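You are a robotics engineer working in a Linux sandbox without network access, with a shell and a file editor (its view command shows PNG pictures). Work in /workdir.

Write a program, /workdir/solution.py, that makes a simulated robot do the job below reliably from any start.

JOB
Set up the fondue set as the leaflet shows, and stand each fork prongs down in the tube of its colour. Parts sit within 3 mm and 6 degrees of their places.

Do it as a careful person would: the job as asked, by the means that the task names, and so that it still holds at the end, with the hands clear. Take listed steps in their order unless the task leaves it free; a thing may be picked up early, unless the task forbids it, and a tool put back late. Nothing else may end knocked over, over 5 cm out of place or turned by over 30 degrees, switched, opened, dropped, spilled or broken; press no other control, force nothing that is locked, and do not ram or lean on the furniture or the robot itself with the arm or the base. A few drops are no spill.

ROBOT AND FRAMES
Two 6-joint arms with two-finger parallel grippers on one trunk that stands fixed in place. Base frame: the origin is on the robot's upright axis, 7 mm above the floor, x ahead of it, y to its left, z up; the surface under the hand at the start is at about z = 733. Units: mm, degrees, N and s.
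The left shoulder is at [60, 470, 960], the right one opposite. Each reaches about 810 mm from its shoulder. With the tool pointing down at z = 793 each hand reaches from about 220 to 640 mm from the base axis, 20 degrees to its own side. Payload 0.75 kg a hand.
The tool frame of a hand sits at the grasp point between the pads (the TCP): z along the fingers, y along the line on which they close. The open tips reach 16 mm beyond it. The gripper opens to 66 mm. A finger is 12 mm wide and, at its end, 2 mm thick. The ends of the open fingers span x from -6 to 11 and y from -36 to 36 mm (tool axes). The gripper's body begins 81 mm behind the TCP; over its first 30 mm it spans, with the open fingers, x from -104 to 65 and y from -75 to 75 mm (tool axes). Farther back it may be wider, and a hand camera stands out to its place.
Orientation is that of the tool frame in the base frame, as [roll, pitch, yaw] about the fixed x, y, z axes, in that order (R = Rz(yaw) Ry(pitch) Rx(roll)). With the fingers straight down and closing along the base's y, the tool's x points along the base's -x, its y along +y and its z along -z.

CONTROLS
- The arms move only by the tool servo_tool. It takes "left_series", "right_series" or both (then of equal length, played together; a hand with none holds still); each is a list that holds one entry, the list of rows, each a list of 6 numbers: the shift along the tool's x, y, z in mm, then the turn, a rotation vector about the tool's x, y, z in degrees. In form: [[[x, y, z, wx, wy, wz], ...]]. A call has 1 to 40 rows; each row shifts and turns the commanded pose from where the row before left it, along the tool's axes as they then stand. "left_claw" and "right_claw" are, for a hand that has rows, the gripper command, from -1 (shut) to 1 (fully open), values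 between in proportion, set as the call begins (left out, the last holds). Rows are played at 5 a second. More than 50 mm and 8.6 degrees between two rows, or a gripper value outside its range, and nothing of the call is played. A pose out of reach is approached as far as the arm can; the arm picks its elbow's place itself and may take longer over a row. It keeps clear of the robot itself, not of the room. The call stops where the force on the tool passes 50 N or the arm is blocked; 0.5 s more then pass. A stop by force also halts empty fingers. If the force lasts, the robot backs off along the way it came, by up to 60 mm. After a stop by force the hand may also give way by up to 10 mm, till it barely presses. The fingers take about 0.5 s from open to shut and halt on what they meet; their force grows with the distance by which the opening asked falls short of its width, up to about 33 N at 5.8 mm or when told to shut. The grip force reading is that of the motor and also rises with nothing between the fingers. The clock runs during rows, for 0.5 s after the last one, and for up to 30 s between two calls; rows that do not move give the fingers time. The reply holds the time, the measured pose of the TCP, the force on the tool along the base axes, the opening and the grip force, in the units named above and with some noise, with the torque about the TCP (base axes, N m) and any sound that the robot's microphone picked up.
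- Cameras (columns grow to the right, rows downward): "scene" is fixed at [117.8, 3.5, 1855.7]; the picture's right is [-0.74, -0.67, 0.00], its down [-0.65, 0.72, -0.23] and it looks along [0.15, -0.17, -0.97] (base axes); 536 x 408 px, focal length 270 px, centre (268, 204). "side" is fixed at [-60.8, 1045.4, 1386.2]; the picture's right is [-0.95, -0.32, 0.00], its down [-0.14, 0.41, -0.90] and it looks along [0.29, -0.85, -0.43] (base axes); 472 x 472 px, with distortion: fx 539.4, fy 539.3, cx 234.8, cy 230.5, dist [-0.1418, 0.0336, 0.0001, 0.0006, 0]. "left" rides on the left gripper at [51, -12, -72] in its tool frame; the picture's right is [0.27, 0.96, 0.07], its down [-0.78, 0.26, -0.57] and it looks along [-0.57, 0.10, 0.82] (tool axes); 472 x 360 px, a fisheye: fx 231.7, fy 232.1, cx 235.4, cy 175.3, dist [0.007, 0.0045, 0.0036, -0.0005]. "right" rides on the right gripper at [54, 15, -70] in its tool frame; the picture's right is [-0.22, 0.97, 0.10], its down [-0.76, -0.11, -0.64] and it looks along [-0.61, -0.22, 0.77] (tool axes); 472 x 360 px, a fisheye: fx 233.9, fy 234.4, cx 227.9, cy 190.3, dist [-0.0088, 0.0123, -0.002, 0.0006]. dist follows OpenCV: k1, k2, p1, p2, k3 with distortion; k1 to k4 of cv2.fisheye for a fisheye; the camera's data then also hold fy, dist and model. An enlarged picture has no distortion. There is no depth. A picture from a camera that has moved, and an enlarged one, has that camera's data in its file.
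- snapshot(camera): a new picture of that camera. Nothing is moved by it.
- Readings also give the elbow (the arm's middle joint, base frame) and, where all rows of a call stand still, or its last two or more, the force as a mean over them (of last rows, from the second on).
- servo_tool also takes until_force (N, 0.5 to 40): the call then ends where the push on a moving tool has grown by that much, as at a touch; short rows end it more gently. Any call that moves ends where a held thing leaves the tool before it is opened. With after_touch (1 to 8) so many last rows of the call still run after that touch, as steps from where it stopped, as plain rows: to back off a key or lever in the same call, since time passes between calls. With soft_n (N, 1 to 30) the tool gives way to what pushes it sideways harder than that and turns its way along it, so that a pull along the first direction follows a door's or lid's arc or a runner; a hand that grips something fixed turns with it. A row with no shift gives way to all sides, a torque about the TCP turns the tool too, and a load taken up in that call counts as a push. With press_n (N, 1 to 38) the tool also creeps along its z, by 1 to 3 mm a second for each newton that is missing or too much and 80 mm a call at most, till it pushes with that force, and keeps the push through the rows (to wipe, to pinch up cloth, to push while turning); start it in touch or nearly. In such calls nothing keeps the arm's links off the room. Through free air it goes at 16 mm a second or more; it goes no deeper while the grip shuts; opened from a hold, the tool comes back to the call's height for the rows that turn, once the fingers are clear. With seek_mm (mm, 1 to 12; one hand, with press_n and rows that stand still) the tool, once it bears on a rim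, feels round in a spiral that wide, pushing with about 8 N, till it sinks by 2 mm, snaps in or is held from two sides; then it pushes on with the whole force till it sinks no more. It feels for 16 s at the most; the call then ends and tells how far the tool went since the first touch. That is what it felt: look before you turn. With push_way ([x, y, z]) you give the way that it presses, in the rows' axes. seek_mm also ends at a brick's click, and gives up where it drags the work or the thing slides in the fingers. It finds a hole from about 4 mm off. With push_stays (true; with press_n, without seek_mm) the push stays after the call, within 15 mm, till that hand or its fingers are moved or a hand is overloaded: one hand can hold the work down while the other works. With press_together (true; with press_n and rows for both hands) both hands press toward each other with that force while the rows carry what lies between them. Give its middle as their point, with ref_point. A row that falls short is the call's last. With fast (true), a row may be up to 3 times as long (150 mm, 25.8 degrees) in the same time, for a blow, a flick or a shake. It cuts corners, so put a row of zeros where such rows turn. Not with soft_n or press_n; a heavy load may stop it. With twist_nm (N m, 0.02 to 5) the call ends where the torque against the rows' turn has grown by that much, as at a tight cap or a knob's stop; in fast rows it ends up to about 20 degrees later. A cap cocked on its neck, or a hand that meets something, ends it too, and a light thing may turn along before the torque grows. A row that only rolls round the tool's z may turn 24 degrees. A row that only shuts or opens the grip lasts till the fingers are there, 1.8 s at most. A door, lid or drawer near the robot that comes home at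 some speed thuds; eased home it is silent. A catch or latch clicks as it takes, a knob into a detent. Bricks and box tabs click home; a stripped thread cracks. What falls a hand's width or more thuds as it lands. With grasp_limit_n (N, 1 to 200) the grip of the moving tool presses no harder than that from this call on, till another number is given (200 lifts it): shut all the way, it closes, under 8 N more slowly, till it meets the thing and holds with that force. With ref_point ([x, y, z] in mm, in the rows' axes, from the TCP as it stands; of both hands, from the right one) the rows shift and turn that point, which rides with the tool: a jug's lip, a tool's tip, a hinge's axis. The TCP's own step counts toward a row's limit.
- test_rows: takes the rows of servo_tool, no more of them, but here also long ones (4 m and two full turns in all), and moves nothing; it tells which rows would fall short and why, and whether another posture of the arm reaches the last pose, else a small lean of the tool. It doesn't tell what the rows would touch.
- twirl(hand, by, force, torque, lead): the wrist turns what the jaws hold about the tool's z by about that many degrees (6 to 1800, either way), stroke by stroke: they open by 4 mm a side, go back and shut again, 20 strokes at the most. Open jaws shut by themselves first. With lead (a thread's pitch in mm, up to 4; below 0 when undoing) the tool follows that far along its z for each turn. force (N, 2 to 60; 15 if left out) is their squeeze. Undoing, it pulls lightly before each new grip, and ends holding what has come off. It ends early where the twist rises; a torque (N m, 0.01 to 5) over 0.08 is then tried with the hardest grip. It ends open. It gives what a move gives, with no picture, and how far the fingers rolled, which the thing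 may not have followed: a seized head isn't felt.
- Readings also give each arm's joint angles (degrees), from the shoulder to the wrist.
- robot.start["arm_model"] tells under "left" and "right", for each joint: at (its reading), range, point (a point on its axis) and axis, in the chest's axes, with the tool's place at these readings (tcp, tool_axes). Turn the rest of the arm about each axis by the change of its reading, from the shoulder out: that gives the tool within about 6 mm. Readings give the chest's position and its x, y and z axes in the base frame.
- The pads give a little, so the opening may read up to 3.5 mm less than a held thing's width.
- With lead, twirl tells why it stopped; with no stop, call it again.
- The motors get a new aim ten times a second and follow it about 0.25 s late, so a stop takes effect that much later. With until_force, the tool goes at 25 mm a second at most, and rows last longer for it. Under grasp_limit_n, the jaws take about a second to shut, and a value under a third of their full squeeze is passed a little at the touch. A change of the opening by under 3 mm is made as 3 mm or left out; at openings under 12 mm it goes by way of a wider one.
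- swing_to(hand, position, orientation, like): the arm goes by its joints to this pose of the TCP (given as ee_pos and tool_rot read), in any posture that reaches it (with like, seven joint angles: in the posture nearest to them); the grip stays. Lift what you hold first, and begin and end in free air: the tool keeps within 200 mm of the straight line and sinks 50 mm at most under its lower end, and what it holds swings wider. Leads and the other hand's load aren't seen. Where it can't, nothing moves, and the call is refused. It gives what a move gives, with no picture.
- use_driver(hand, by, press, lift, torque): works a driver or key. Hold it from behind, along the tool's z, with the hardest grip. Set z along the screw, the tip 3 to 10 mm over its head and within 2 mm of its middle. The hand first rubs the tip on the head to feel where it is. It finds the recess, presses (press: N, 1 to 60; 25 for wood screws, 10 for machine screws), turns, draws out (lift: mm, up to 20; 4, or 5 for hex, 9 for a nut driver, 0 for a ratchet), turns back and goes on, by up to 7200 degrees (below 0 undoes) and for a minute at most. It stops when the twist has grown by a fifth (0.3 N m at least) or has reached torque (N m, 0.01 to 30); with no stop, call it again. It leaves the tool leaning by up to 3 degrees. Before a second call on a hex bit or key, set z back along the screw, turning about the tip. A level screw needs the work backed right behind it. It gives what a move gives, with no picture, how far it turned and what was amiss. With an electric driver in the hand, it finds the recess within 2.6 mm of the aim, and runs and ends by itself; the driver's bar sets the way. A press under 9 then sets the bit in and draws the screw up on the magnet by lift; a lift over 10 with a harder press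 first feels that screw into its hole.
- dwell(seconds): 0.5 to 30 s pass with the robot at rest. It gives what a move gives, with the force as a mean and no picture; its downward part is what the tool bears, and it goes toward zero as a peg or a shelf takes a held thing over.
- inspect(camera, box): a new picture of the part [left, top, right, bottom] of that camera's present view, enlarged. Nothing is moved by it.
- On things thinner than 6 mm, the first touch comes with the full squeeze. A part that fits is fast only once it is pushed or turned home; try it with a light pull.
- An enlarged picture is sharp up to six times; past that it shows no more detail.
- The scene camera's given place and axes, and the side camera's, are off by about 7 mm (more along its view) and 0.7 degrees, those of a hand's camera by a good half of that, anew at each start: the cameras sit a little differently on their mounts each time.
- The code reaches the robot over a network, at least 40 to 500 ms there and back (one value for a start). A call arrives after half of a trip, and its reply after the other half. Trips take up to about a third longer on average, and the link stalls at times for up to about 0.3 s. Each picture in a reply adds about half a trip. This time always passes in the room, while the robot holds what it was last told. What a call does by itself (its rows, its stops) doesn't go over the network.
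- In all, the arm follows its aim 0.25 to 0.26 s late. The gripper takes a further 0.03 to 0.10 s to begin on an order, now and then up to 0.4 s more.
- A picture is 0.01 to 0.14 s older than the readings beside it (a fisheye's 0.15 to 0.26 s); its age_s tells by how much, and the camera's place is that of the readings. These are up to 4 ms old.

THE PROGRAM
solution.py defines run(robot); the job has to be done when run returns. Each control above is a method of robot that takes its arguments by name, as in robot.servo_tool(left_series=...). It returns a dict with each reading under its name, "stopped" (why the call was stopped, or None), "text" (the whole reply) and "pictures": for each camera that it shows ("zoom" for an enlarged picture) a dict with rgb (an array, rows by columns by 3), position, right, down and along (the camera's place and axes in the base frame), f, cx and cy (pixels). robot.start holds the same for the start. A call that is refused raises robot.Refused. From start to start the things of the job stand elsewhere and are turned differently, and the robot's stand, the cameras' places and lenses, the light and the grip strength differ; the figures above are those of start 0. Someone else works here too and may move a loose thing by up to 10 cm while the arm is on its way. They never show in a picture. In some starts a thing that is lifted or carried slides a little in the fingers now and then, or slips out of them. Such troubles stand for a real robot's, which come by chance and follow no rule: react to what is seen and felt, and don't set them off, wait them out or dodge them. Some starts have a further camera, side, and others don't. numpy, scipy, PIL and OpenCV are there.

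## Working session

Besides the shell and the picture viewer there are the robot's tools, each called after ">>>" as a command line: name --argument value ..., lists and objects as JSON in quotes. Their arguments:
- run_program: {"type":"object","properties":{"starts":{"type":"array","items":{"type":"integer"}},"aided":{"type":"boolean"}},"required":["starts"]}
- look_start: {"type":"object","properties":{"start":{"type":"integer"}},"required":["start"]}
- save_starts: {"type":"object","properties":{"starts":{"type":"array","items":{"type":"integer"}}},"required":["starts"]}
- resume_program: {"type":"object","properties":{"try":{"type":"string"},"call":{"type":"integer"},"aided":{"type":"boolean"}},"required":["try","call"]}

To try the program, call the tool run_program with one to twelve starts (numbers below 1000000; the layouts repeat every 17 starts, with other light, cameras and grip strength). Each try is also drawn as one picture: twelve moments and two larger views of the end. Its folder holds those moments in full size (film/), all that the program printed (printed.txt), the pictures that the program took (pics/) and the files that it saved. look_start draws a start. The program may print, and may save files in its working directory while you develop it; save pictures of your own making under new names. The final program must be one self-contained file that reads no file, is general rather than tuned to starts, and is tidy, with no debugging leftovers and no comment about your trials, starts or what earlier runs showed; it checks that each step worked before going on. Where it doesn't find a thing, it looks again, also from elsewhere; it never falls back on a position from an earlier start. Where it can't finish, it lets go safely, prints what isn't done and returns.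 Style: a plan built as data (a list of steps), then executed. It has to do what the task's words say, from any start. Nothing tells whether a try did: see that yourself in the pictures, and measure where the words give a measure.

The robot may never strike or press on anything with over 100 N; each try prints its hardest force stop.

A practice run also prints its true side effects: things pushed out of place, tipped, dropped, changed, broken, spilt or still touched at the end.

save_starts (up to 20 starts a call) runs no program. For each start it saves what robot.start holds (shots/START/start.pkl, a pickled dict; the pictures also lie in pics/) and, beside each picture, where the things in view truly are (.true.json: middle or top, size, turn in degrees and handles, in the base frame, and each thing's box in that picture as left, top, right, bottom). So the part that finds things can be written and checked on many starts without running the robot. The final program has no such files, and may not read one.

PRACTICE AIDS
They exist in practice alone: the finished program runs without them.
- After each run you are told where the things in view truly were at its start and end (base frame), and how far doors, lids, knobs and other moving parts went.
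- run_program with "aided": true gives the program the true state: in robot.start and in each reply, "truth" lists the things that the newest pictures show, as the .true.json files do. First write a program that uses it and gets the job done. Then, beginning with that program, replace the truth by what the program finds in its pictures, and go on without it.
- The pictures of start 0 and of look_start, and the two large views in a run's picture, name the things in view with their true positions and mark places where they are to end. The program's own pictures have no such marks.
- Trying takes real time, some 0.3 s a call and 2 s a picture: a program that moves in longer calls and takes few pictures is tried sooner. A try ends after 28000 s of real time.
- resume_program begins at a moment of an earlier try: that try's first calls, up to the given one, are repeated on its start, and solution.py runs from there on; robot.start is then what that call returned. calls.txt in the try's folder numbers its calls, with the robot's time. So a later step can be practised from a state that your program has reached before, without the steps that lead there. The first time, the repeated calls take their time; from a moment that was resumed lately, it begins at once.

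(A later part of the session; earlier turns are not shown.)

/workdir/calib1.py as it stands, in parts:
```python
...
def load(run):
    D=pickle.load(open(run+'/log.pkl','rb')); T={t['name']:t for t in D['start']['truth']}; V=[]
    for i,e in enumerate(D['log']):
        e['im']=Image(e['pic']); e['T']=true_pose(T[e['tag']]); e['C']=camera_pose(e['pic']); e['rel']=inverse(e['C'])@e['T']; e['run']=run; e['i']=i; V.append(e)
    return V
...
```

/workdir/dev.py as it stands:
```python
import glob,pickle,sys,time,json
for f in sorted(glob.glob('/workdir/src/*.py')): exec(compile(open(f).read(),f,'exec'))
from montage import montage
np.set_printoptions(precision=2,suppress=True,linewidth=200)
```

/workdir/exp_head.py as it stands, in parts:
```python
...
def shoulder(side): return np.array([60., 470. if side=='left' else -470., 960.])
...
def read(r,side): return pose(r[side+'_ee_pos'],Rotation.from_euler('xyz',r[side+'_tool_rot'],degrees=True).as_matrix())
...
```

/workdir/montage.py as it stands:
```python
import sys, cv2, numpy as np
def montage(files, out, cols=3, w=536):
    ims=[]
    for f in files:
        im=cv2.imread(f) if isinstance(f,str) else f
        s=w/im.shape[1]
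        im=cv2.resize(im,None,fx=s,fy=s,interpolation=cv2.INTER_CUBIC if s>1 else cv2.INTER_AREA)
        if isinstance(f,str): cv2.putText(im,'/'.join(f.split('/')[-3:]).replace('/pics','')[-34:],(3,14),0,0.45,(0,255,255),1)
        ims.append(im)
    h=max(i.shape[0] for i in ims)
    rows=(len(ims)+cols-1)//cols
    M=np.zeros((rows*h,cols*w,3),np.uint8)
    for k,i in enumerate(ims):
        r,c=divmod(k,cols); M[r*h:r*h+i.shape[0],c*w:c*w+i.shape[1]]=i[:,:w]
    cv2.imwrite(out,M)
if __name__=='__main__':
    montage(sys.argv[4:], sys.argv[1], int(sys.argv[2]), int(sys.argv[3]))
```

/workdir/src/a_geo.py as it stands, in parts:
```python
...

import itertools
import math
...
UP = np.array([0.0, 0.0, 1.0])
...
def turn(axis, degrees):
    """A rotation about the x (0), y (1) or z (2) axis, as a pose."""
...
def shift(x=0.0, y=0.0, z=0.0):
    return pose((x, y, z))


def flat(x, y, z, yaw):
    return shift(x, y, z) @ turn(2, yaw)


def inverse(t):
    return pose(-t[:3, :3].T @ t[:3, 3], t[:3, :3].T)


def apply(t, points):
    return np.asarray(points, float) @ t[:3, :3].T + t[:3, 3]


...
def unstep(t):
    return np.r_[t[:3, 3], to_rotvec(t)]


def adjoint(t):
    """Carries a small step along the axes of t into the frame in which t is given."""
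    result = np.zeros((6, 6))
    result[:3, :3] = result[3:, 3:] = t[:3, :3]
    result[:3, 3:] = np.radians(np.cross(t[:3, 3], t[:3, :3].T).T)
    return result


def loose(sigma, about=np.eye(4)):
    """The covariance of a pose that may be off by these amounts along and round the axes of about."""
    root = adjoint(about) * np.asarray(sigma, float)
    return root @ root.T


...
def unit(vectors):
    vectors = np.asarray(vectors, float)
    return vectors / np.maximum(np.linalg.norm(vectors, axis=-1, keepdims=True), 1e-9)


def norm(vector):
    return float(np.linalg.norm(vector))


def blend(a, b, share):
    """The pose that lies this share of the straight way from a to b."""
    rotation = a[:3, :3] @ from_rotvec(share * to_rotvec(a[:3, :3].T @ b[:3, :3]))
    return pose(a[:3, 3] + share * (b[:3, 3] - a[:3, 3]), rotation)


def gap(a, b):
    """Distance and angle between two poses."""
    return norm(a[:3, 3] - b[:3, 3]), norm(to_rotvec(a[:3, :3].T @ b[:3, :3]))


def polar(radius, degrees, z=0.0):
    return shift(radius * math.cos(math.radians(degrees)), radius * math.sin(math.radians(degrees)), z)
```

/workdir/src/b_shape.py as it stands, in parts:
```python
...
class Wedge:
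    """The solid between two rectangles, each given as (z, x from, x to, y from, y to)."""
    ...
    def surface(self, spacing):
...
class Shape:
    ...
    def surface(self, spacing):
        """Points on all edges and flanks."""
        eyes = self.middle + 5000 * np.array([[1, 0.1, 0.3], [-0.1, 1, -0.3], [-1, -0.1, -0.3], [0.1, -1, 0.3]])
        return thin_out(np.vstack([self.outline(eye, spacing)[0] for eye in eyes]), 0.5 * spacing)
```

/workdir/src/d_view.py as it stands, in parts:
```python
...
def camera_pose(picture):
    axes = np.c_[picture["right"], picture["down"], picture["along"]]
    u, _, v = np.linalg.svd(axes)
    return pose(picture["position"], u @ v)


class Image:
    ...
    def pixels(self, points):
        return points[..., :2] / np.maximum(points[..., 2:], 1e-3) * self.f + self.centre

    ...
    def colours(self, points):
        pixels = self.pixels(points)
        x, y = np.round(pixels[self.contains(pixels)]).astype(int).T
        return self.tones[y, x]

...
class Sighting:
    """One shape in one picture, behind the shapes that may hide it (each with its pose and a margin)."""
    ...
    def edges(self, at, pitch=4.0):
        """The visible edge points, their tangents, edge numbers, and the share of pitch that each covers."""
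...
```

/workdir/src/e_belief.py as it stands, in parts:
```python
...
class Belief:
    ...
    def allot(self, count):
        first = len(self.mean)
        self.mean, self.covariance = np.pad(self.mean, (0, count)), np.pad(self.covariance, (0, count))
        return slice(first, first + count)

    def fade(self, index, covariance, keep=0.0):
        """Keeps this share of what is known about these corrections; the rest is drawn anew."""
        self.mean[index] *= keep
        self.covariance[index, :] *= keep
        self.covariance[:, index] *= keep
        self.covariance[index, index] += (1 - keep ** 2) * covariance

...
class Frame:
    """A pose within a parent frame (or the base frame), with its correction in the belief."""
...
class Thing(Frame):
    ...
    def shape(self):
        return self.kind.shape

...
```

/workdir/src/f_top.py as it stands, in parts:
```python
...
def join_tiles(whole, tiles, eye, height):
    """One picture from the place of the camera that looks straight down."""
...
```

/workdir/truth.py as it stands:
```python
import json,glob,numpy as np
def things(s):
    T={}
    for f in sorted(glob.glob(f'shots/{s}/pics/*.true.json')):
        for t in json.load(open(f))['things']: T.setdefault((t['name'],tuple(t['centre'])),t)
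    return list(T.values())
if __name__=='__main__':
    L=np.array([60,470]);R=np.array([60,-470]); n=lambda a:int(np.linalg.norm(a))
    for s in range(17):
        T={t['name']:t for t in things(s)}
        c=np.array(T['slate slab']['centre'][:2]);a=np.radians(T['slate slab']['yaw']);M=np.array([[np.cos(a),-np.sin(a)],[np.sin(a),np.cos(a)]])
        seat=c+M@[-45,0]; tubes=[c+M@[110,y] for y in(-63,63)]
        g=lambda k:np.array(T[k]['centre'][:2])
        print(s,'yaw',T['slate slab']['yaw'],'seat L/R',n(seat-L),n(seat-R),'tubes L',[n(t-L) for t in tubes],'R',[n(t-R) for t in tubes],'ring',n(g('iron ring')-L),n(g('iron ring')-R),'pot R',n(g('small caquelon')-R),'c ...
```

View /workdir/v/m.png

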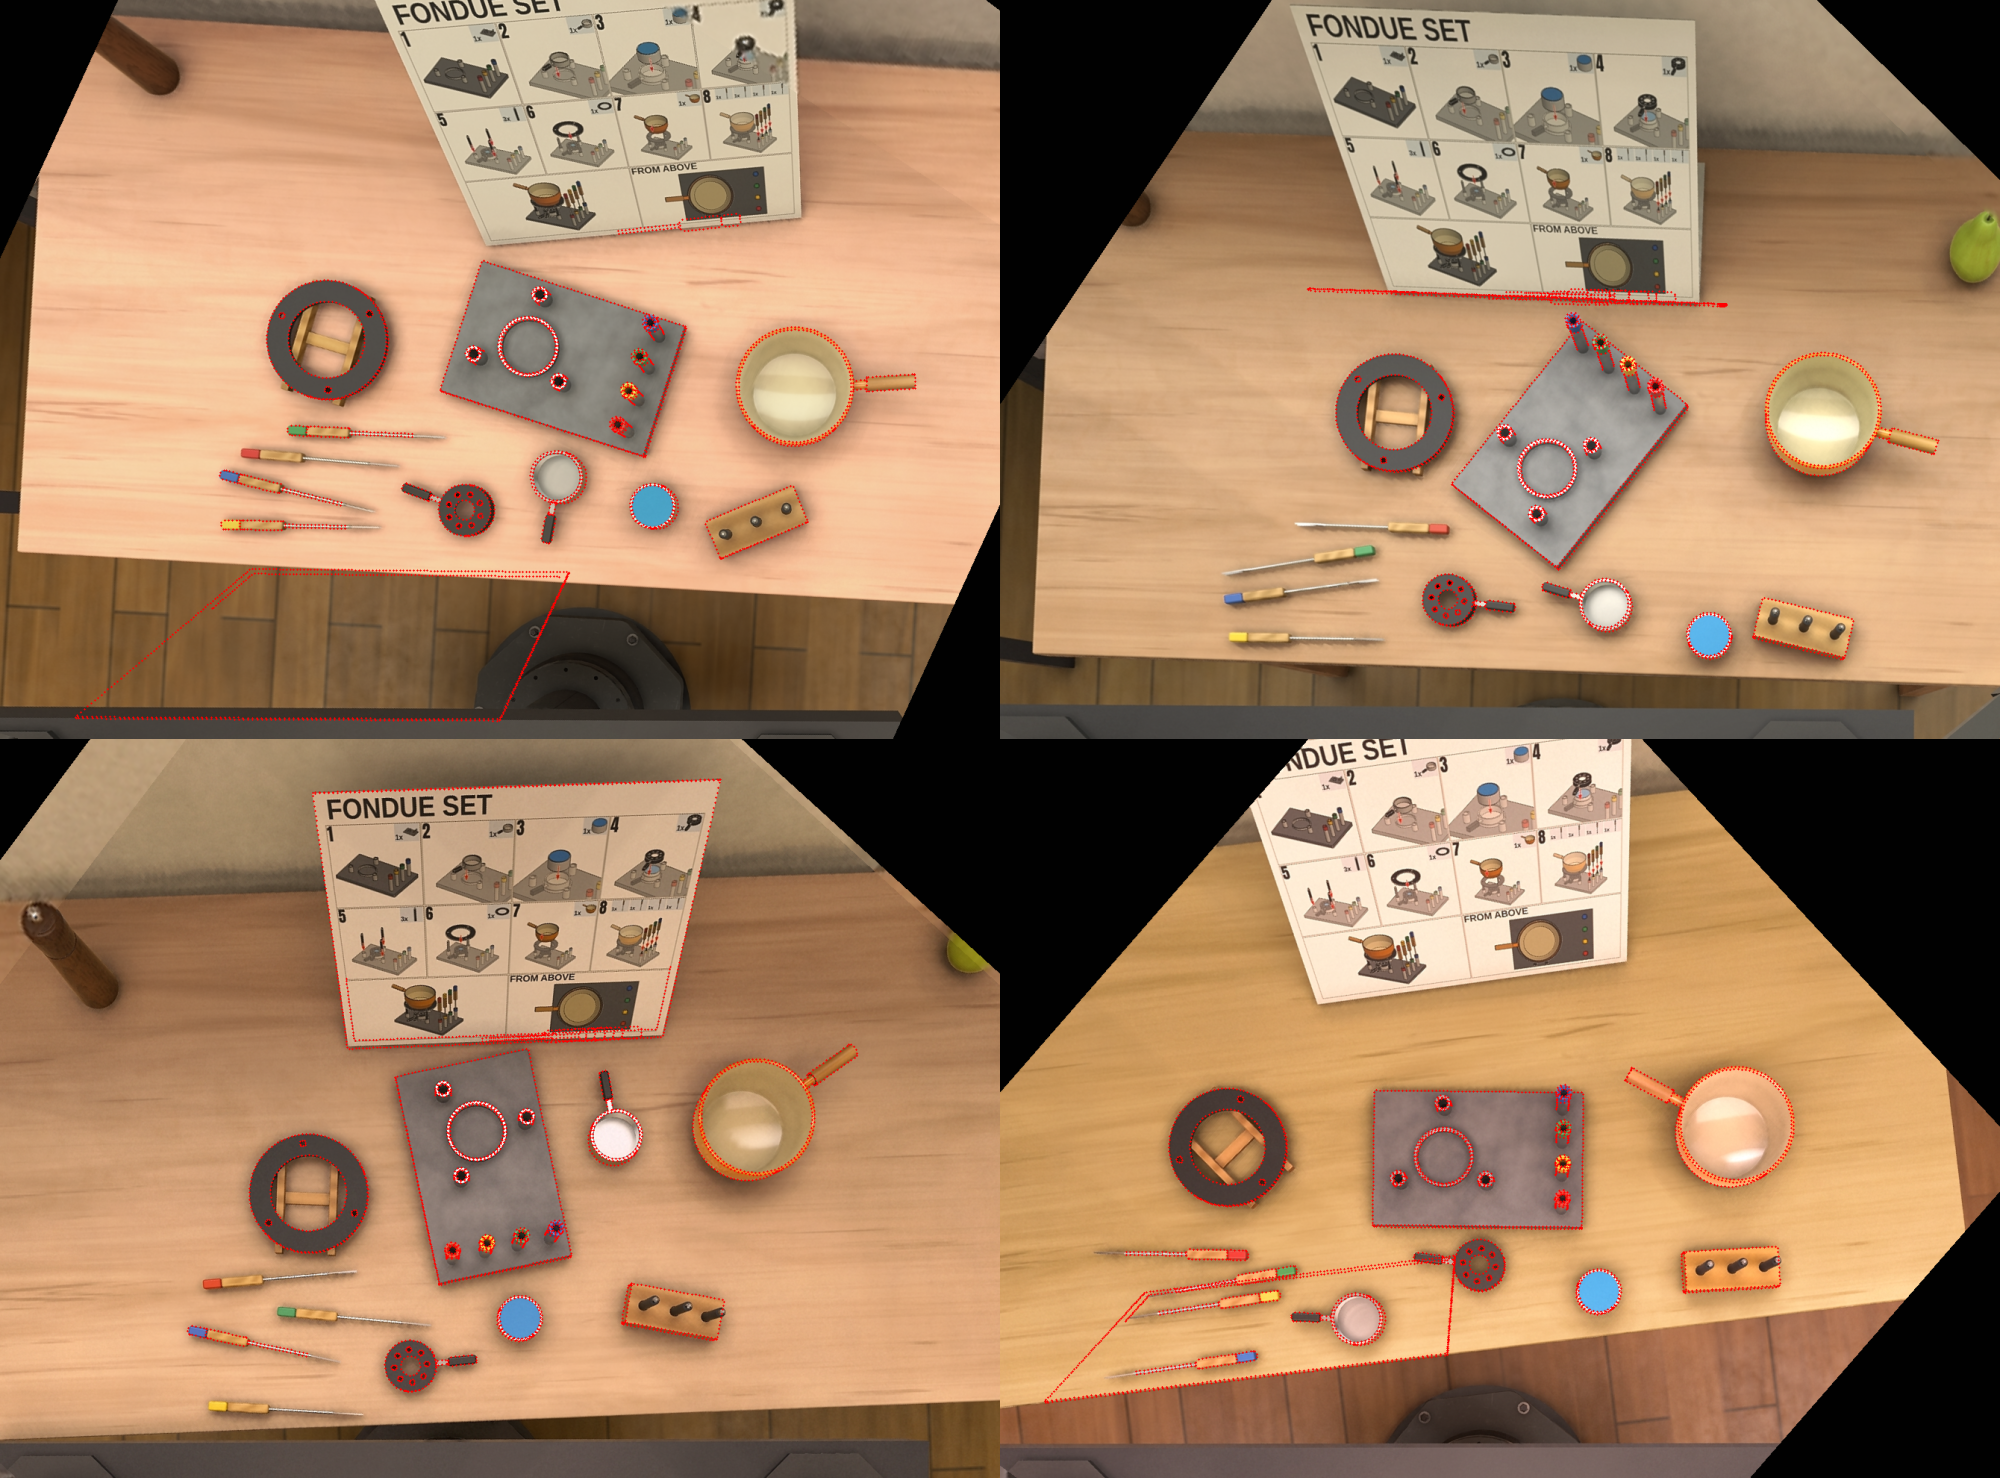

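```bash
cd /workdir && cat > t_col.py <<'EOF'
exec(open('dev.py').read())
import truth
def chroma(t): return np.array([t[...,0]-t[...,1],(t[...,0]+t[...,1])/2-t[...,2]]).T
for k,c in COLOURS.items(): print(k,chroma(np.log(np.array(c)+30.)))
ims=[]
for s in (7,9,14,15):
    d=pickle.load(open(f'runs/009_start{s}/log.pkl','rb')); sc=d['start']['pictures']['scene']; eye=camera_pose(sc)
    im=join_tiles(sc,d['tiles'],eye,735); table=inverse(eye@im.turned)
    T=truth.things(s); sl=[t for t in T if t['name']=='slate slab'][0]; z=sl['foot_top_z'][0]
    f=Sighting(im,SLAB.shape).fit(table@flat(*sl['centre'][:2],z,sl['yaw']),loose((10,10,10,.5,.5,2))); S=f.at
    grey=np.median(im.colours(apply(S,[[x,y,15] for x in range(30,80,5) for y in range(-60,60,10)])),0); print(s,'grey',np.exp(grey)-30,chroma(grey))
    print('  tubes',[chroma(np.median(im.colours(apply(S@t,[polar(8.2,a,72)[:3,3] for a in range(0,360,20)])),0)-grey) for t in TUBES])
    for t in T:
        if t['name']=='long fork':
            at=table@flat(*t['centre'],t['yaw'])@turn(1,-90)@shift(z=-102.5); f=Sighting(im,FORK.shape).fit(at,loose((1,8,8,2,.1,.1),shift(z=130)))
            print('  fork %.2f'%f.score,[chroma(np.median(im.colours(apply(f.at,[[6,y+o,zz] for y in(-2,0,2) for zz in Z])),0)-grey) for o,Z in((0,range(185,200,3)),(0,range(135,170,5)),(15,range(135,200,5)))])
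    r=[t for t in T if t['name']=='iron ring'][0]; u=im.pixels(apply(table,r['centre'])).astype(int); ims.append(im.rgb[u[1]-110:u[1]+110,u[0]-110:u[0]+110,::-1].copy())
    print([t for t in T if t['name'] in('wooden rest','iron ring','leaflet')])
montage(ims,'v/m.png',4,440)
EOF
python3 t_col.py
```

```text
red [1.12 0.63]
yellow [0.19 1.22]
green [-0.75  0.1 ]
blue [-0.34 -0.78]
7 grey [138.  134.5 125. ] [0.02 0.07]
  tubes [array([0.65, 0.4 ], dtype=float32), array([0.07, 0.57], dtype=float32), array([-0.36,  0.1 ], dtype=float32), array([-0.21, -0.41], dtype=float32)]
  fork 0.59 [array([-0.31, -0.53], dtype=float32), array([0.21, 0.45], dtype=float32), array([0.2 , 0.23], dtype=float32)]
  fork 0.66 [array([0.8 , 0.46], dtype=float32), array([0.21, 0.46], dtype=float32), array([0.21, 0.24], dtype=float32)]
  fork 0.65 [array([-0.46,  0.15], dtype=float32), array([0.21, 0.45], dtype=float32), array([0.21, 0.24], dtype=float32)]
  fork 0.61 [array([0.1 , 0.77], dtype=float32), array([0.2 , 0.44], dtype=float32), array([0.22, 0.24], dtype=float32)]
[{'name': 'iron ring', 'centre': [656.0, 147.0, 753.0], 'size': [156.0, 156.0, 5.0], 'yaw': 92.0, 'tilt': 0, 'foot_top_z': [751.0, 756.0], 'box': [158, 217, 224, 262]}]
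9 grey [166.5 163.5 158.5] [0.02 0.03]
  tubes [array([0.47, 0.23], dtype=float32), array([-0.01,  0.45], dtype=float32), array([-0.26,  0.1 ], dtype=float32), array([-0.1 , -0.28], dtype=float32)]
  fork 0.57 [array([-0.24, -0.48], dtype=float32), array([0.17, 0.42], dtype=float32), array([0.18, 0.31], dtype=float32)]
  fork 0.54 [array([0.62, 0.43], dtype=float32), array([0.17, 0.41], dtype=float32), array([0.18, 0.29], dtype=float32)]
  fork 0.57 [array([-0.39,  0.1 ], dtype=float32), array([0.17, 0.41], dtype=float32), array([0.2 , 0.31], dtype=float32)]
  fork 0.50 [array([0.08, 0.87], dtype=float32), array([0.17, 0.42], dtype=float32), array([0.19, 0.31], dtype=float32)]
[{'name': 'iron ring', 'centre': [575.0, 72.0, 745.0], 'size': [156.0, 156.0, 5.0], 'yaw': 78.0, 'tilt': 0, 'foot_top_z': [743.0, 748.0], 'box': [160, 180, 240, 240]}, {'name': 'wooden rest', 'centre': [572.0, 72.0, 737.0], 'size': [80.0, 150.0, 12.0], 'yaw': -95.0, 'tilt': 0, 'foot_top_z': [731.0, 743.0], 'box': [177, 171, 232, 228]}]
14 grey [142. 125. 118.] [0.1 0.1]
  tubes [array([0.61, 0.49], dtype=float32), array([0.01, 0.71], dtype=float32), array([-0.42,  0.06], dtype=float32), array([-0.25, -0.49], dtype=float32)]
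  fork 0.62 [array([-0.29, -0.59], dtype=float32), array([0.18, 0.52], dtype=float32), array([0.14, 0.26], dtype=float32)]
  fork 0.66 [array([0.76, 0.7 ], dtype=float32), array([0.18, 0.55], dtype=float32), array([0.15, 0.27], dtype=float32)]
  fork 0.54 [array([-0.5 ,  0.08], dtype=float32), array([0.18, 0.52], dtype=float32), array([0.12, 0.26], dtype=float32)]
  fork 0.62 [array([0.08, 0.98], dtype=float32), array([0.16, 0.51], dtype=float32), array([0.13, 0.26], dtype=float32)]
[{'name': 'iron ring', 'centre': [502.0, 176.0, 754.0], 'size': [156.0, 156.0, 5.0], 'yaw': -84.0, 'tilt': 0, 'foot_top_z': [752.0, 757.0], 'box': [185, 136, 256, 193]}, {'name': 'wooden rest', 'centre': [498.0, 179.0, 746.0], 'size': [80.0, 150.0, 12.0], 'yaw': -92.0, 'tilt': 0, 'foot_top_z': [740.0, 752.0], 'box': [201, 129, 252, 181]}]
15 grey [150.  125.  118.5] [0.15 0.12]
  tubes [array([0.7 , 0.43], dtype=float32), array([-0.03,  0.6 ], dtype=float32), array([-0.46,  0.11], dtype=float32), array([-0.32, -0.53], dtype=float32)]
  fork 0.59 [array([-0.38, -0.61], dtype=float32), array([0.18, 0.45], dtype=float32), array([0.09, 0.35], dtype=float32)]
  fork 0.63 [array([0.89, 0.51], dtype=float32), array([0.22, 0.5 ], dtype=float32), array([0.09, 0.38], dtype=float32)]
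  fork 0.63 [array([-0.54,  0.15], dtype=float32), array([0.2 , 0.47], dtype=float32), array([0.09, 0.37], dtype=float32)]
  fork 0.57 [array([-0.02,  0.69], dtype=float32), array([0.17, 0.44], dtype=float32), array([0.09, 0.36], dtype=float32)]
[{'name': 'iron ring', 'centre': [571.0, 290.0, 747.0], 'size': [156.0, 156.0, 5.0], 'yaw': 135.0, 'tilt': 0, 'foot_top_z': [744.0, 749.0], 'box': [247, 180, 342, 256]}, {'name': 'wooden rest', 'centre': [572.0, 286.0, 738.0], 'size': [80.0, 150.0, 12.0], 'yaw': -46.0, 'tilt': 0, 'foot_top_z': [732.0, 744.0], 'box': [246, 173, 303, 244]}]
```

View /workdir/v/m.png

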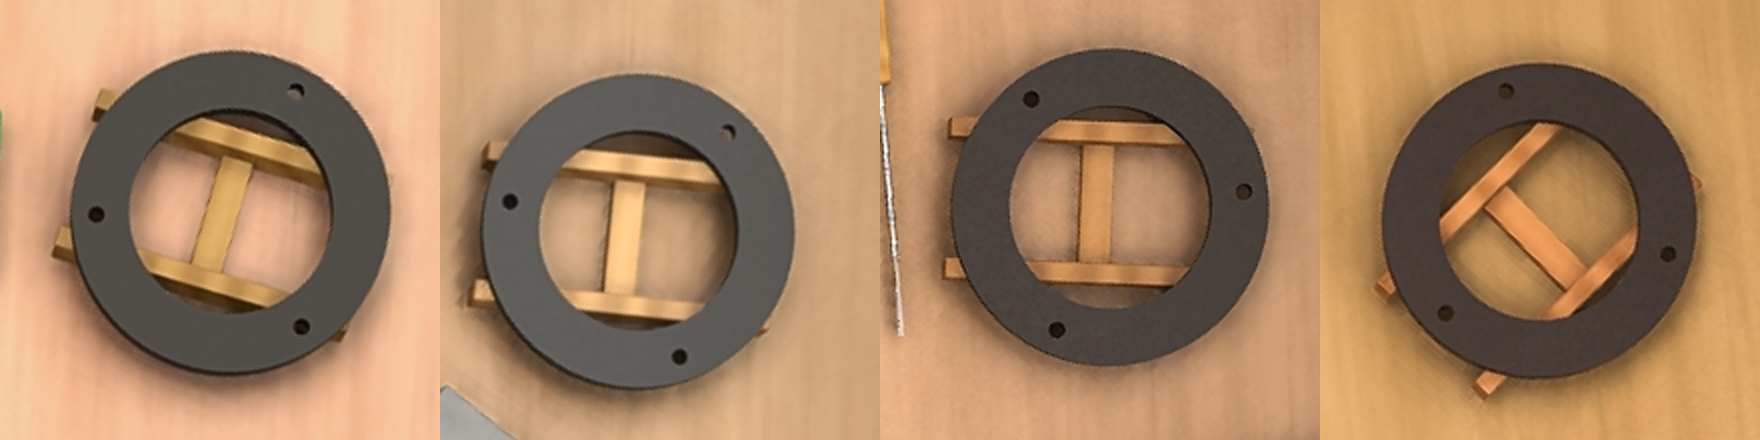

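```bash
cd /workdir && head -c 1500 runs/009_start7/calls.txt; ls runs/009_start7/pics | head -30; ls runs/009_start7 runs/009_start7/film; python3 - <<'EOF'
exec(open('dev.py').read())
for r in('006','007'):
  d=pickle.load(open(f'runs/{r}_start13/log.pkl','rb'))
  for e in d['log'][:40:3]:
    p=e['pic']; print(e['tag'],e['camera'],np.round(e['box']),p['rgb'].shape,p['f'],p['cx'],p['cy'],p['age_s'])
print(list(e['pic'].keys()), e['pic']['right'].tolist(), e['read'])
EOF
cat fric.py
```

```text
1 3.0 s swing_to
2 5.6 s swing_to
3 5.8 s inspect
4 6.0 s inspect
5 6.2 s inspect
6 6.5 s inspect
7 6.7 s inspect
8 7.0 s inspect
9 7.2 s inspect
10 7.5 s inspect
11 7.8 s inspect
12 8.0 s inspect
13 8.2 s inspect
14 8.7 s inspect
15 17.0 s servo_tool
16 17.9 s servo_tool
17 19.0 s servo_tool
18 20.0 s servo_tool
19 20.9 s servo_tool
20 21.8 s servo_tool
21 22.7 s servo_tool
22 23.5 s servo_tool
23 24.4 s servo_tool
24 25.3 s servo_tool
25 26.1 s servo_tool
26 27.0 s servo_tool
27 27.9 s servo_tool
28 28.9 s servo_tool
29 29.7 s servo_tool
30 30.6 s servo_tool
31 31.4 s servo_tool
32 32.3 s servo_tool
33 33.2 s servo_tool
34 34.1 s servo_tool
35 34.9 s servo_tool
36 35.8 s servo_tool
37 36.6 s servo_tool
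38 37.5 s servo_tool
39 38.5 s servo_tool
40 39.3 s servo_tool
41 40.4 s servo_tool
42 42.2 s servo_tool
43 51.0 s servo_tool
44 52.2 s servo_tool
45 53.1 s servo_tool
46 54.2 s servo_tool
47 55.6 s servo_tool
48 56.4 s servo_tool
49 57.3 s servo_tool
50 58.2 s servo_tool
51 59.1 s servo_tool
52 60.0 s servo_tool
53 60.9 s servo_tool
54 61.7 s servo_tool
55 62.6 s servo_tool
56 63.4 s servo_tool
57 64.3 s servo_tool
58 65.2 s servo_tool
59 66.1 s servo_tool
60 66.9 s servo_tool
61 67.8 s servo_tool
62 68.7 s servo_tool
63 69.7 s servo_tool
64 70.6 s servo_tool
65 71.6 s servo_tool
66 72.5 s servo_tool
67 73.3 s servo_tool
68 74.2 s servo_tool
69 75.2 s servo_tool
70 76.2 s servo_tool
71 78.1 s servo_tool
72 86.8 s servo_tool
73 88.5 s servo_tool
74 89.3 s servo_tool
75 90.4 s000_left.json
000_left.png
000_right.json
000_right.png
000_scene.json
000_scene.png
000_side.json
000_side.png
004_zoom.json
004_zoom.png
005_zoom.json
005_zoom.png
006_zoom.json
006_zoom.png
007_zoom.json
007_zoom.png
008_zoom.json
008_zoom.png
009_zoom.json
009_zoom.png
010_zoom.json
010_zoom.png
011_zoom.json
011_zoom.png
012_zoom.json
012_zoom.png
013_zoom.json
013_zoom.png
014_zoom.json
014_zoom.png
runs/009_start7:
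calls.txt
film
film.png
log.pkl
pics
printed.txt
solution.py

runs/009_start7/film:
00_0s.png
01_17s.png
02_28s.png
03_38s.png
04_56s.png
05_67s.png
06_78s.png
07_92s.png
08_103s.png
09_123s.png
10_136s.png
11_152s.png
slate slab scene [235. 132. 374. 238.] (408, 536, 3) 2164.4 127.4 277.2 0.099
burner cover scene [190. 215. 282. 285.] (408, 536, 3) 3265.4 453.3 -64.3 0.115
long fork scene [101. 213. 207. 294.] (408, 536, 3) 2831.5 843.2 -47.3 0.111
slate slab right [144.   0. 354. 210.] (472, 472, 3) 371.4 199.9 427.8 0.168
slate slab right [142.   0. 352. 210.] (472, 472, 3) 372.2 206.3 426.9 0.169
slate slab right [140.   0. 350. 210.] (472, 472, 3) 372.7 211.1 426.2 0.196
slate slab right [138.   0. 348. 210.] (472, 472, 3) 373.3 218.3 425.3 0.189
slate slab right [139.   0. 349. 210.] (472, 472, 3) 373.2 216.4 425.6 0.182
slate slab left [114.   0. 314. 200.] (472, 472, 3) 385.0 321.0 437.5 0.212
slate slab left [110.   0. 310. 200.] (472, 472, 3) 381.1 331.4 437.6 0.201
burner cup right [155.   6. 315. 166.] (472, 472, 3) 512.6 242.7 510.8 0.177
fuel paste tin right [196.  30. 306. 140.] (472, 472, 3) 783.6 177.0 619.7 0.191
leg block right [161.   9. 321. 169.] (472, 472, 3) 518.2 220.3 505.0 0.193
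small caquelon right [139.   0. 339. 200.] (472, 472, 3) 397.0 228.9 441.6 0.194
fingers left [126  70 346 290] (472, 472, 3) 418.6 260.8 239.6 0.207
fingers left [126  70 346 290] (472, 472, 3) 418.6 260.8 239.6 0.222
fingers right [126  70 346 290] (472, 472, 3) 433.3 237.6 248.6 0.183
fingers right [126  70 346 290] (472, 472, 3) 433.3 237.6 248.6 0.178
gripper scene [201. 193. 397. 341.] (408, 536, 3) 1537.5 183.2 30.5 0.103
slate slab right [158.   0. 328. 170.] (472, 472, 3) 465.1 217.0 500.6 0.176
slate slab right [153.   0. 323. 170.] (472, 472, 3) 469.4 231.2 500.8 0.182
burner cup right [166.   0. 306. 140.] (472, 472, 3) 553.0 239.6 575.3 0.164
burner cup right [167.   3. 307. 143.] (472, 472, 3) 565.7 235.5 569.9 0.186
leg block right [166.   1. 306. 141.] (472, 472, 3) 557.0 236.6 573.9 0.176
small caquelon right [149.   0. 329. 180.] (472, 472, 3) 445.9 228.9 481.1 0.175
burner cover left [146.   0. 286. 140.] (472, 472, 3) 535.9 332.7 568.9 0.229
long fork left [121.   0. 321. 200.] (472, 472, 3) 391.3 303.3 437.4 0.215
long fork left [187.  34. 247.  94.] (472, 472, 3) 1331.5 432.1 994.8 0.22
['position', 'right', 'down', 'along', 'f', 'cx', 'cy', 'age_s', 'rgb'] [-0.7571, 0.6254, -0.1894] {'stopped': None, 'clock': 195.9, 'left_ee_pos': [303.0, 175.5, 817.8], 'left_tool_rot': [-171.9, 37.2, -137.2], 'left_wrist_force': [1.7, -2.0, 5.0], 'left_mean force': [1.17, -2.66, 5.29], 'left_moment': [0.25, 0.03, 0.22], 'left_opening': 65.9, 'left_grip_force': 0.3, 'left_joint angles': [69.0, 26.1, 0.0, 113.3, -46.2, 57.3, 140.6], 'left_elbow': [126.0, 297.1, 1202.8], 'right_ee_pos': [232.4, -682.4, 1072.5], 'right_tool_rot': [179.9, -1.4, 130.4], 'right_wrist_force': [6.2, -7.1, 3.2], 'right_mean force': [5.88, -7.07, 1.84], 'right_moment': [-0.21, -0.22, 0.02],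 'right_opening': 65.9, 'right_grip_force': 0.0, 'right_joint angles': [-51.0, -15.2, 0.0, 103.9, 0.1, 92.9, -1.4], 'right_elbow': [47.0, -453.2, 1265.0], 'chest position': [-0.0, 0.0, 960.0], 'chest axes': [[1.0, 0.0, 0.0], [0.0, 1.0, 0.0], [0.0, 0.0, 1.0]], 'truth': [{'name': 'slate slab', 'centre': [582.0, -120.0, 777.0], 'size': [280.0, 180.0, 87.0], 'yaw': -106.0, 'tilt': 0, 'foot_top_z': [734.0, 821.0]}, {'name': 'burner cup', 'centre': [412.0, -115.0, 745.0], 'size': [68.0, 122.0, 22.0], 'yaw': 169.0, 'tilt': 0, 'foot_top_z': [734.0, 756.0]}, {'name': 'fuel paste tin', 'centre': [368.0, -243.0, 748.0], 'size': [59.0, 59.0, 28.0], 'yaw': -42.0, 'tilt': 0, 'foot_top_z': [734.0, 762.0]}, {'name': 'burner cover', 'centre': [393.0, 47.0, 741.0], 'size': [68.0, 122.0, 15.0], 'yaw': -18.0, 'tilt': 0, 'foot_top_z': [734.0, 749.0]}, {'name': 'stove leg', 'centre': [395.0, -330.0, 783.0], 'size': [12.0, 12.0, 89.0], 'yaw': 54.0, 'tilt': 0, 'foot_top_z': [739.0, 828.0]}, {'name': 'stove leg', 'centre': [396.0, -372.0, 783.0], 'size': [12.0, 12.0, 89.0], 'yaw': -57.0, 'tilt': 0, 'foot_top_z': [739.0, 828.0]}, {'name': 'stove leg', 'centre': [397.0, -414.0, 783.0], 'size': [12.0, 12.0, 89.0], 'yaw': -91.0, 'tilt': 0, 'foot_top_z': [739.0, 828.0]}, {'name': 'iron ring', 'centre': [646.0, 162.0, 748.0], 'size': [156.0, 156.0, 5.0], 'yaw': -82.0, 'tilt': 0, 'foot_top_z': [746.0, 751.0]}, {'name': 'small caquelon', 'centre': [557.0, -469.0, 767.0], 'size': [227.0, 144.0, 67.0], 'yaw': 16.0, 'tilt': 0, 'foot_top_z': [734.0, 801.0]}, {'name': 'long fork', 'centre': [406.0, 301.0, 740.0], 'size': [12.0, 12.0, 205.0], 'yaw': -105.0, 'tilt': 90, 'foot_top_z': [734.0, 746.0]}, {'name': 'long fork', 'centre': [529.0, 265.0, 740.0], 'size': [12.0, 12.0, 205.0], 'yaw': 86.0, 'tilt': 90, 'foot_top_z':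 [734.0, 746.0]}, {'name': 'long fork', 'centre': [473.0, 239.0, 740.0], 'size': [12.0, 12.0, 205.0], 'yaw': 77.0, 'tilt': 90, 'foot_top_z': [734.0, 746.0]}, {'name': 'long fork', 'centre': [362.0, 266.0, 740.0], 'size': [12.0, 12.0, 205.0], 'yaw': -94.0, 'tilt': 90, 'foot_top_z': [734.0, 746.0]}, {'name': 'wooden rest', 'centre': [644.0, 161.0, 740.0], 'size': [80.0, 150.0, 12.0], 'yaw': -93.0, 'tilt': 0, 'foot_top_z': [734.0, 746.0]}], 'cmd': array([[ -0.59,  -0.61,   0.54, 303.21],
       [ -0.54,   0.79,   0.3 , 174.02],
       [ -0.6 ,  -0.12,  -0.79, 818.68],
       [  0.  ,   0.  ,   0.  ,   1.  ]])}
import pickle,sys,glob
exec(open('src/a_geo.py').read()); exec(open('exp_head.py').read().split('def run')[0])
from scipy.optimize import least_squares
np.set_printoptions(precision=2,suppress=True,linewidth=200)
def fine(r,side):
    q=joints(r,side); t=read(r,side); return ik(t,side) if ik(t,side) is not None else q
def plot(series,w=520,h=230):
    im=np.full((h,w,3),255,'u1'); 
    for (x,y),c in zip(series,[(255,0,0),(0,150,0),(0,0,255),(200,0,200),(0,160,200),(120,120,0),(0,0,0),(120,120,120)]):
        P=np.c_[np.array(x)*(w-10)+5,h/2-np.array(y)*h/2].astype(int); cv2.polylines(im,[P],False,c,1,cv2.LINE_AA)
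        for p in P: cv2.circle(im,tuple(p.tolist()),1,c,-1)
    cv2.line(im,(0,h//2),(w,h//2),(180,180,180)); cv2.rectangle(im,(0,0),(w-1,h-1),(0,0,0)); return im
if __name__=='__main__':
    D=pickle.load(open('runs/009_start7/log.pkl','rb')); L=D['log']; n=len(L)//4
    for k in(1,2):
      print('posture',L[k*n]['cmd']['right'])
      q0=fine(L[k*n+3]['r'],'right'); c0=L[k*n+3]['cmd']['right']
      for e in L[k*n:(k+1)*n]:
        q=fine(e['r'],'right'); print('%-5s'%e['tag'],'cmd',e['cmd']['right']-c0,'q',q-q0,'lag',e['cmd']['right']-q)
    print(np.array([joints(e['r'],'right')-fine(e['r'],'right') for e in L]).mean(0),np.array([joints(e['r'],'right')-fine(e['r'],'right') for e in L]).std(0))
```

```bash
cd /workdir && cat > src/g_arm.py <<'EOF'


# ---------------------------------------------------------------------------
# The arms: kinematics, the shape of a hand, and moves that allow for soft joints
# ---------------------------------------------------------------------------

UPPER_ARM, UPPER_BEND, FOREARM, WRIST = 305.8, 11.27, 300.0, 199.7
JOINT_AXES = (2, 1, 1, 2, 1, 2)
JOINT_LIMITS = np.array([[-130, -65, 28, -160, 12, -166], [130, 66, 160, 160, 118, 166]])
JOINT_COMFORT = np.array([[-70, -35, 55, -70, 35, -115], [70, 52, 135, 70, 95, 115]])
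STIFFNESS = np.array([80, 80, 80, 10, 10, 10]) * math.pi / 180      # N m per degree


def chain(q):
    """The frames of the six joints and of the tool, from the shoulder."""
    links = (turn(2, q[0]), turn(1, q[1] + UPPER_BEND), shift(z=UPPER_ARM) @ turn(1, q[2] - UPPER_BEND),
             shift(z=FOREARM) @ turn(2, q[3]), turn(1, q[4]), turn(2, q[5]), shift(z=WRIST))
    return list(itertools.accumulate(links, np.matmul))


def solve(tools):
    """Joint angles for tool poses given from the shoulder; out of reach, the elbow is straight."""
    wrist = tools[..., :3, 3] - WRIST * tools[..., :3, 2]
    heading, out = np.arctan2(wrist[..., 1], wrist[..., 0]), np.hypot(wrist[..., 0], wrist[..., 1])
    cosine = np.clip(((wrist ** 2).sum(-1) - UPPER_ARM ** 2 - FOREARM ** 2) / (2 * UPPER_ARM * FOREARM), -1, 1)
    elbow = np.arccos(cosine)
    lean = np.arctan2(out, wrist[..., 2]) - np.arctan2(FOREARM * np.sin(elbow), UPPER_ARM + FOREARM * cosine)
    ahead = np.stack([np.cos(heading), np.sin(heading), 0 * heading], -1)
    c, s = np.cos(lean + elbow)[..., None], np.sin(lean + elbow)[..., None]
    m = np.stack([c * ahead - s * UP, np.cross(UP, ahead), s * ahead + c * UP], -2) @ tools[..., :3, :3]
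    q = [heading, lean, elbow, np.arctan2(m[..., 1, 2], m[..., 0, 2]), np.arccos(np.clip(m[..., 2, 2], -1, 1)),
         np.arctan2(m[..., 2, 1], -m[..., 2, 0])]
    return np.degrees(np.stack(q, -1)) + [0, -UPPER_BEND, UPPER_BEND, 0, 0, 0]


def strain(q, slack=0.0):
    """Zero in easy postures, 4 for each joint at its limit, and infinite beyond that and the slack."""
    over = np.maximum((q[..., None, :] - JOINT_COMFORT) / (JOINT_LIMITS - JOINT_COMFORT), 0).max(-2)
    allowed = ((q >= JOINT_LIMITS[0] - slack) & (q <= JOINT_LIMITS[1] + slack)).all(-1)
    return np.where(allowed, 4 * (over ** 2).sum(-1), np.inf)


HAND_BODY = (Wedge((-76, -22, 35, -75, 75), (-101, -22, 35, -75, 75)),
             Wedge((-101, -36, 30, -30, 30), (-150, -32, 30, -30, 30)),
             Wedge((-81, -110, -36, -28, 28), (-140, -110, -36, -28, 28)),
             Wedge((-62, 35, 68, -30, 30), (-105, 35, 72, -30, 30)))
ARM_RADIUS = 45.0


def finger_wedges(opening, tip, root, edges=()):
    """The two fingers between a section at their tip and one further back."""
    return [Wedge(*[(z, x0, x1, sign * (opening / 2 + y0), sign * (opening / 2 + y1))
                    for z, x0, x1, y0, y1 in (tip, root)], edges) for sign in (-1, 1)]


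def seen_fingers(opening):
    """The fingers' ends as the camera on the same hand sees their edges."""
    return Shape(*finger_wedges(opening, (14.94, -1.24, 8.81, -0.16, 1.48), (-30, -18, 17.5, 4.54, 21.6),
                                ((0, 4), (1, 5), (2, 6), (0, 1))))


@functools.lru_cache(None)
def whole_fingers(opening):
    middle = (-30, -18, 21, 3.5, 21.6)
    return Shape(*finger_wedges(opening, (FINGER_TIP, -2.7, 8.7, 0, 1.8), middle),
                 *finger_wedges(opening, middle, (-76, -25, 30, 4, 25)))


@functools.lru_cache(None)
def hand_points(opening):
    """Points on a hand, each with the room that it should be given."""
    solids = whole_fingers(opening).solids
    points = np.vstack([solid.surface(7 if solid in solids[:2] else 17) for solid in solids + HAND_BODY])
    return points, np.clip(0.15 * (FINGER_TIP - 8 - points[:, 2]), 0, 6)


class Lost(Exception):
    """What a hand held has left it."""


class Trouble(Exception):
    """A step didn't go as planned."""


class Arm:
    """One arm. As a frame, it is the tool's pose by the joint readings and their believed offsets."""

    def __init__(self, robot, belief, side):
        self.robot, self.belief, self.side = robot, belief, side
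        self.sign = 1 if side == "left" else -1
        self.shoulder = shift(60, 470 * self.sign, 960)
        self.base = Frame(belief, None, self.shoulder, loose((8, 8, 2.5, 0.15, 0.15, 0.15)))
        self.offsets = belief.allot(6)
        belief.fade(self.offsets, np.diag([1.2, 0.5, 0.5, 3, 3, 3.5]) ** 2)
        self.wobble = loose((0.25, 0.25, 0.25, 0.08, 0.08, 0.08))
        self.hand = Frame(belief, self, HERE, self.wobble)
        self.joints, self.opening, self.claw, self.held, self.mass = np.zeros(6), WIDEST, WIDEST, None, 0.0
        self.note(robot.start)
        self.lens = robot.start["pictures"][side]
        mount = inverse(self.shoulder @ chain(self.joints)[-1]) @ camera_pose(self.lens)
        self.camera = Frame(belief, self.hand, mount, loose((3, 3, 5, 0.5, 0.5, 0.5)))
        self.command, self.slack, self.residue = self.joints.copy(), np.zeros(6), np.zeros(6)
        self.parked = False

    def note(self, reply):
        """Takes the readings out of a reply."""
        rotation = Rotation.from_euler("xyz", reply[self.side + "_tool_rot"], degrees=True).as_matrix()
        joints = solve(inverse(self.shoulder) @ pose(reply[self.side + "_ee_pos"], rotation))
        self.belief.fade(self.hand.index, self.wobble, math.exp(-norm(joints - self.joints) / 20))
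        self.joints, self.opening = joints, reply[self.side + "_opening"]

    def frames(self):
        return self.base.pose @ np.array(chain(self.joints + self.belief.mean[self.offsets]))

    @property
    def pose(self):
        return self.frames()[-1]

    def slopes(self):
        slopes = self.base.slopes()
        slopes[:, self.offsets] = np.transpose([adjoint(f)[:, 3 + k] for f, k in zip(self.frames(), JOINT_AXES)])
        return slopes

    def joints_for(self, tools):
        """The readings at which the hand truly has these poses."""
        return solve(inverse(self.base.pose) @ tools @ inverse(self.hand.local)) - self.belief.mean[self.offsets]

    def tool_at(self, joints):
        return self.base.pose @ chain(joints + self.belief.mean[self.offsets])[-1] @ self.hand.local

    def links_at(self, tools):
        """Points along the middle of the forearm and the wrist, for these poses of the hand."""
        heading, lean = np.radians(self.joints_for(tools)[..., :2] + [0, UPPER_BEND]).T
        elbows = self.shoulder[:3, 3] + UPPER_ARM * np.c_[np.sin(lean) * np.cos(heading),
                                                          np.sin(lean) * np.sin(heading), np.cos(lean)]
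        wrists = tools[:, :3, 3] - WRIST * tools[:, :3, 2]
        return np.concatenate([np.linspace(elbows, wrists, 10, axis=1), (wrists + 35 * tools[:, :3, 2])[:, None]], 1)

    def fisheye(self, points):
        """The pixels of the hand's camera at which points of the base frame show."""
        seen = apply(inverse(self.camera.pose), points)
        angle = np.arctan2(np.hypot(seen[:, 0], seen[:, 1]), seen[:, 2])
        return unit(seen[:, :2]) * angle[:, None] * self.lens["f"] + [self.lens["cx"], self.lens["cy"]]

    def lag(self, q, slack):
        """How far the command stands ahead of the joints, by their weight, their friction and the load."""
        frames = chain(q)
        weight = 0.0081 * math.hypot(*frames[2][:2, 3]) + 0.0108 * math.hypot(*frames[4][:2, 3]) + 0.15
        lag = [0, -0.15 - 0.19 * weight, -0.33, 0, 0, 0] + slack * [0.14, 0.47 + 0.072 * weight, 0.43, 0.14, 0.14, 0.12]
        if self.held and self.mass:
            middle = apply(frames[-1] @ self.held.local, self.held.shape.middle)
            levers = [np.cross(middle - f[:3, 3], UP) @ f[:3, k] for f, k in zip(frames, JOINT_AXES)]
            lag += self.mass * 0.00981 * np.array(levers) / STIFFNESS
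        return lag

    def swing(self, tool):
        """Goes by the joints to a pose as the readings give it."""
        q = solve(inverse(self.shoulder) @ tool)
        like = np.insert(q * [-self.sign, 1, 1, -self.sign, 1, -self.sign], 2, 0)
        angles = Rotation.from_matrix(tool[:3, :3]).as_euler("xyz", degrees=True)
        before = self.joints
        self.note(self.robot.swing_to(hand=self.side, position=tool[:3, 3].tolist(), orientation=angles.tolist(),
                                      like=like.tolist()))
        self.command, self.slack = q, np.sign(q - before)
        self.residue = q - self.joints - self.lag(self.joints, self.slack)

    def play(self, commands, **options):
        """Sends joint commands as rows; a long step between two of them is split."""
        tools = [chain(self.command)[-1]]
        for before, after in zip([self.command, *commands], commands):
            distance, angle = gap(tools[-1], chain(after)[-1])
            count = int(max(distance / 45, angle / 7.5)) + 1
            tools += [chain(q)[-1] for q in np.linspace(before, after, count + 1)[1:]]
        rows = [unstep(inverse(a) @ b).tolist() for a, b in zip(tools, tools[1:])]
        options[self.side + "_claw"] = 2 * self.claw / WIDEST - 1
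        for first in range(0, len(rows), 40):
            reply = self.robot.servo_tool(**{self.side + "_series": [rows[first:first + 40]]}, **options)
            self.note(reply)
            if reply["stopped"]:
                self.command = self.joints + self.lag(self.joints, 0 * self.slack)
                self.slack, self.residue = np.zeros(6), np.zeros(6)
                raise Trouble(f"the {self.side} arm was stopped ({reply['stopped']})")
        self.command = commands[-1]

    def follow(self, path, free=True):
        """Moves through joint readings. A move in free air also teaches the lag that is left over."""
        commands, self.parked = [], False
        for before, after in zip([self.joints, *path], path):
            slack = self.slack + np.clip((np.abs(after - before) - 0.015) / 0.04, 0, 1) * (np.sign(after - before)
                                                                                           - self.slack)
            if not commands and np.abs(slack - self.slack)[:3].max() > 1:
                commands.append(before + self.lag(before, slack) + self.residue)
            self.slack = slack
            commands.append(after + self.lag(after, slack) + self.residue)
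        self.play(commands + commands[-1:])
        if free:
            self.residue = self.command - self.joints - self.lag(self.joints, self.slack)

    def straight(self, tool, pace=12.0, free=True):
        """Moves the hand straight to a pose, by about so many millimetres a row."""
        start = self.hand.pose
        distance, angle = gap(start, tool)
        shares = eased(int(max(distance / pace, angle / 3)) + 1)
        path = self.joints_for(np.array([blend(start, tool, share) for share in shares]))
        if np.isinf(strain(path, 7)).any():
            raise Trouble(f"the {self.side} arm can't go straight there")
        self.follow(path, free)

    def settle(self, tool, tolerance=0.5, pace=12.0, rounds=4):
        """Moves to a pose in free air and corrects until the hand is within the tolerance."""
        for _ in range(rounds):
            distance, angle = gap(self.hand.pose, tool)
            if distance < tolerance and angle < 0.6 * tolerance:
                break
            self.straight(tool, pace)

    def grip(self, opening, rows=3, **options):
        self.claw = float(np.clip(opening, 0, WIDEST))
        self.play([self.command] * rows, **options)


def eased(count):
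    """Shares of a way, one for each row, that begin and end gently."""
    if count < 3:
        return np.arange(1, count + 1) / count
    speeds = np.minimum(np.minimum(np.arange(count + 2), np.arange(count + 2)[::-1]) + 0.6, 2.6)
    return np.cumsum(speeds) / speeds.sum()
EOF
sed -i 's/^import itertools/import functools\nimport itertools/' src/a_geo.py
python3 - <<'EOF'
exec(open('dev.py').read())
rng=np.random.default_rng(0)
for _ in range(3):
    q=rng.uniform(*JOINT_COMFORT); print(q-solve(chain(q)[-1]), strain(q))
print(len(hand_points(26)[0]))
print(eased(1),eased(2),eased(3),eased(8))
EOF
```

```text
[ 0.  0. -0.  0.  0.  0.] 0.0
[-0. -0.  0. -0.  0. -0.] 0.0
[-0.  0. -0.  0.  0. -0.] 0.0
890
[1.] [0.5 1. ] [0.09 0.31 0.69 0.91 1.  ] [0.03 0.11 0.24 0.37 0.5  0.63 0.76 0.89 0.97 1.  ]
```

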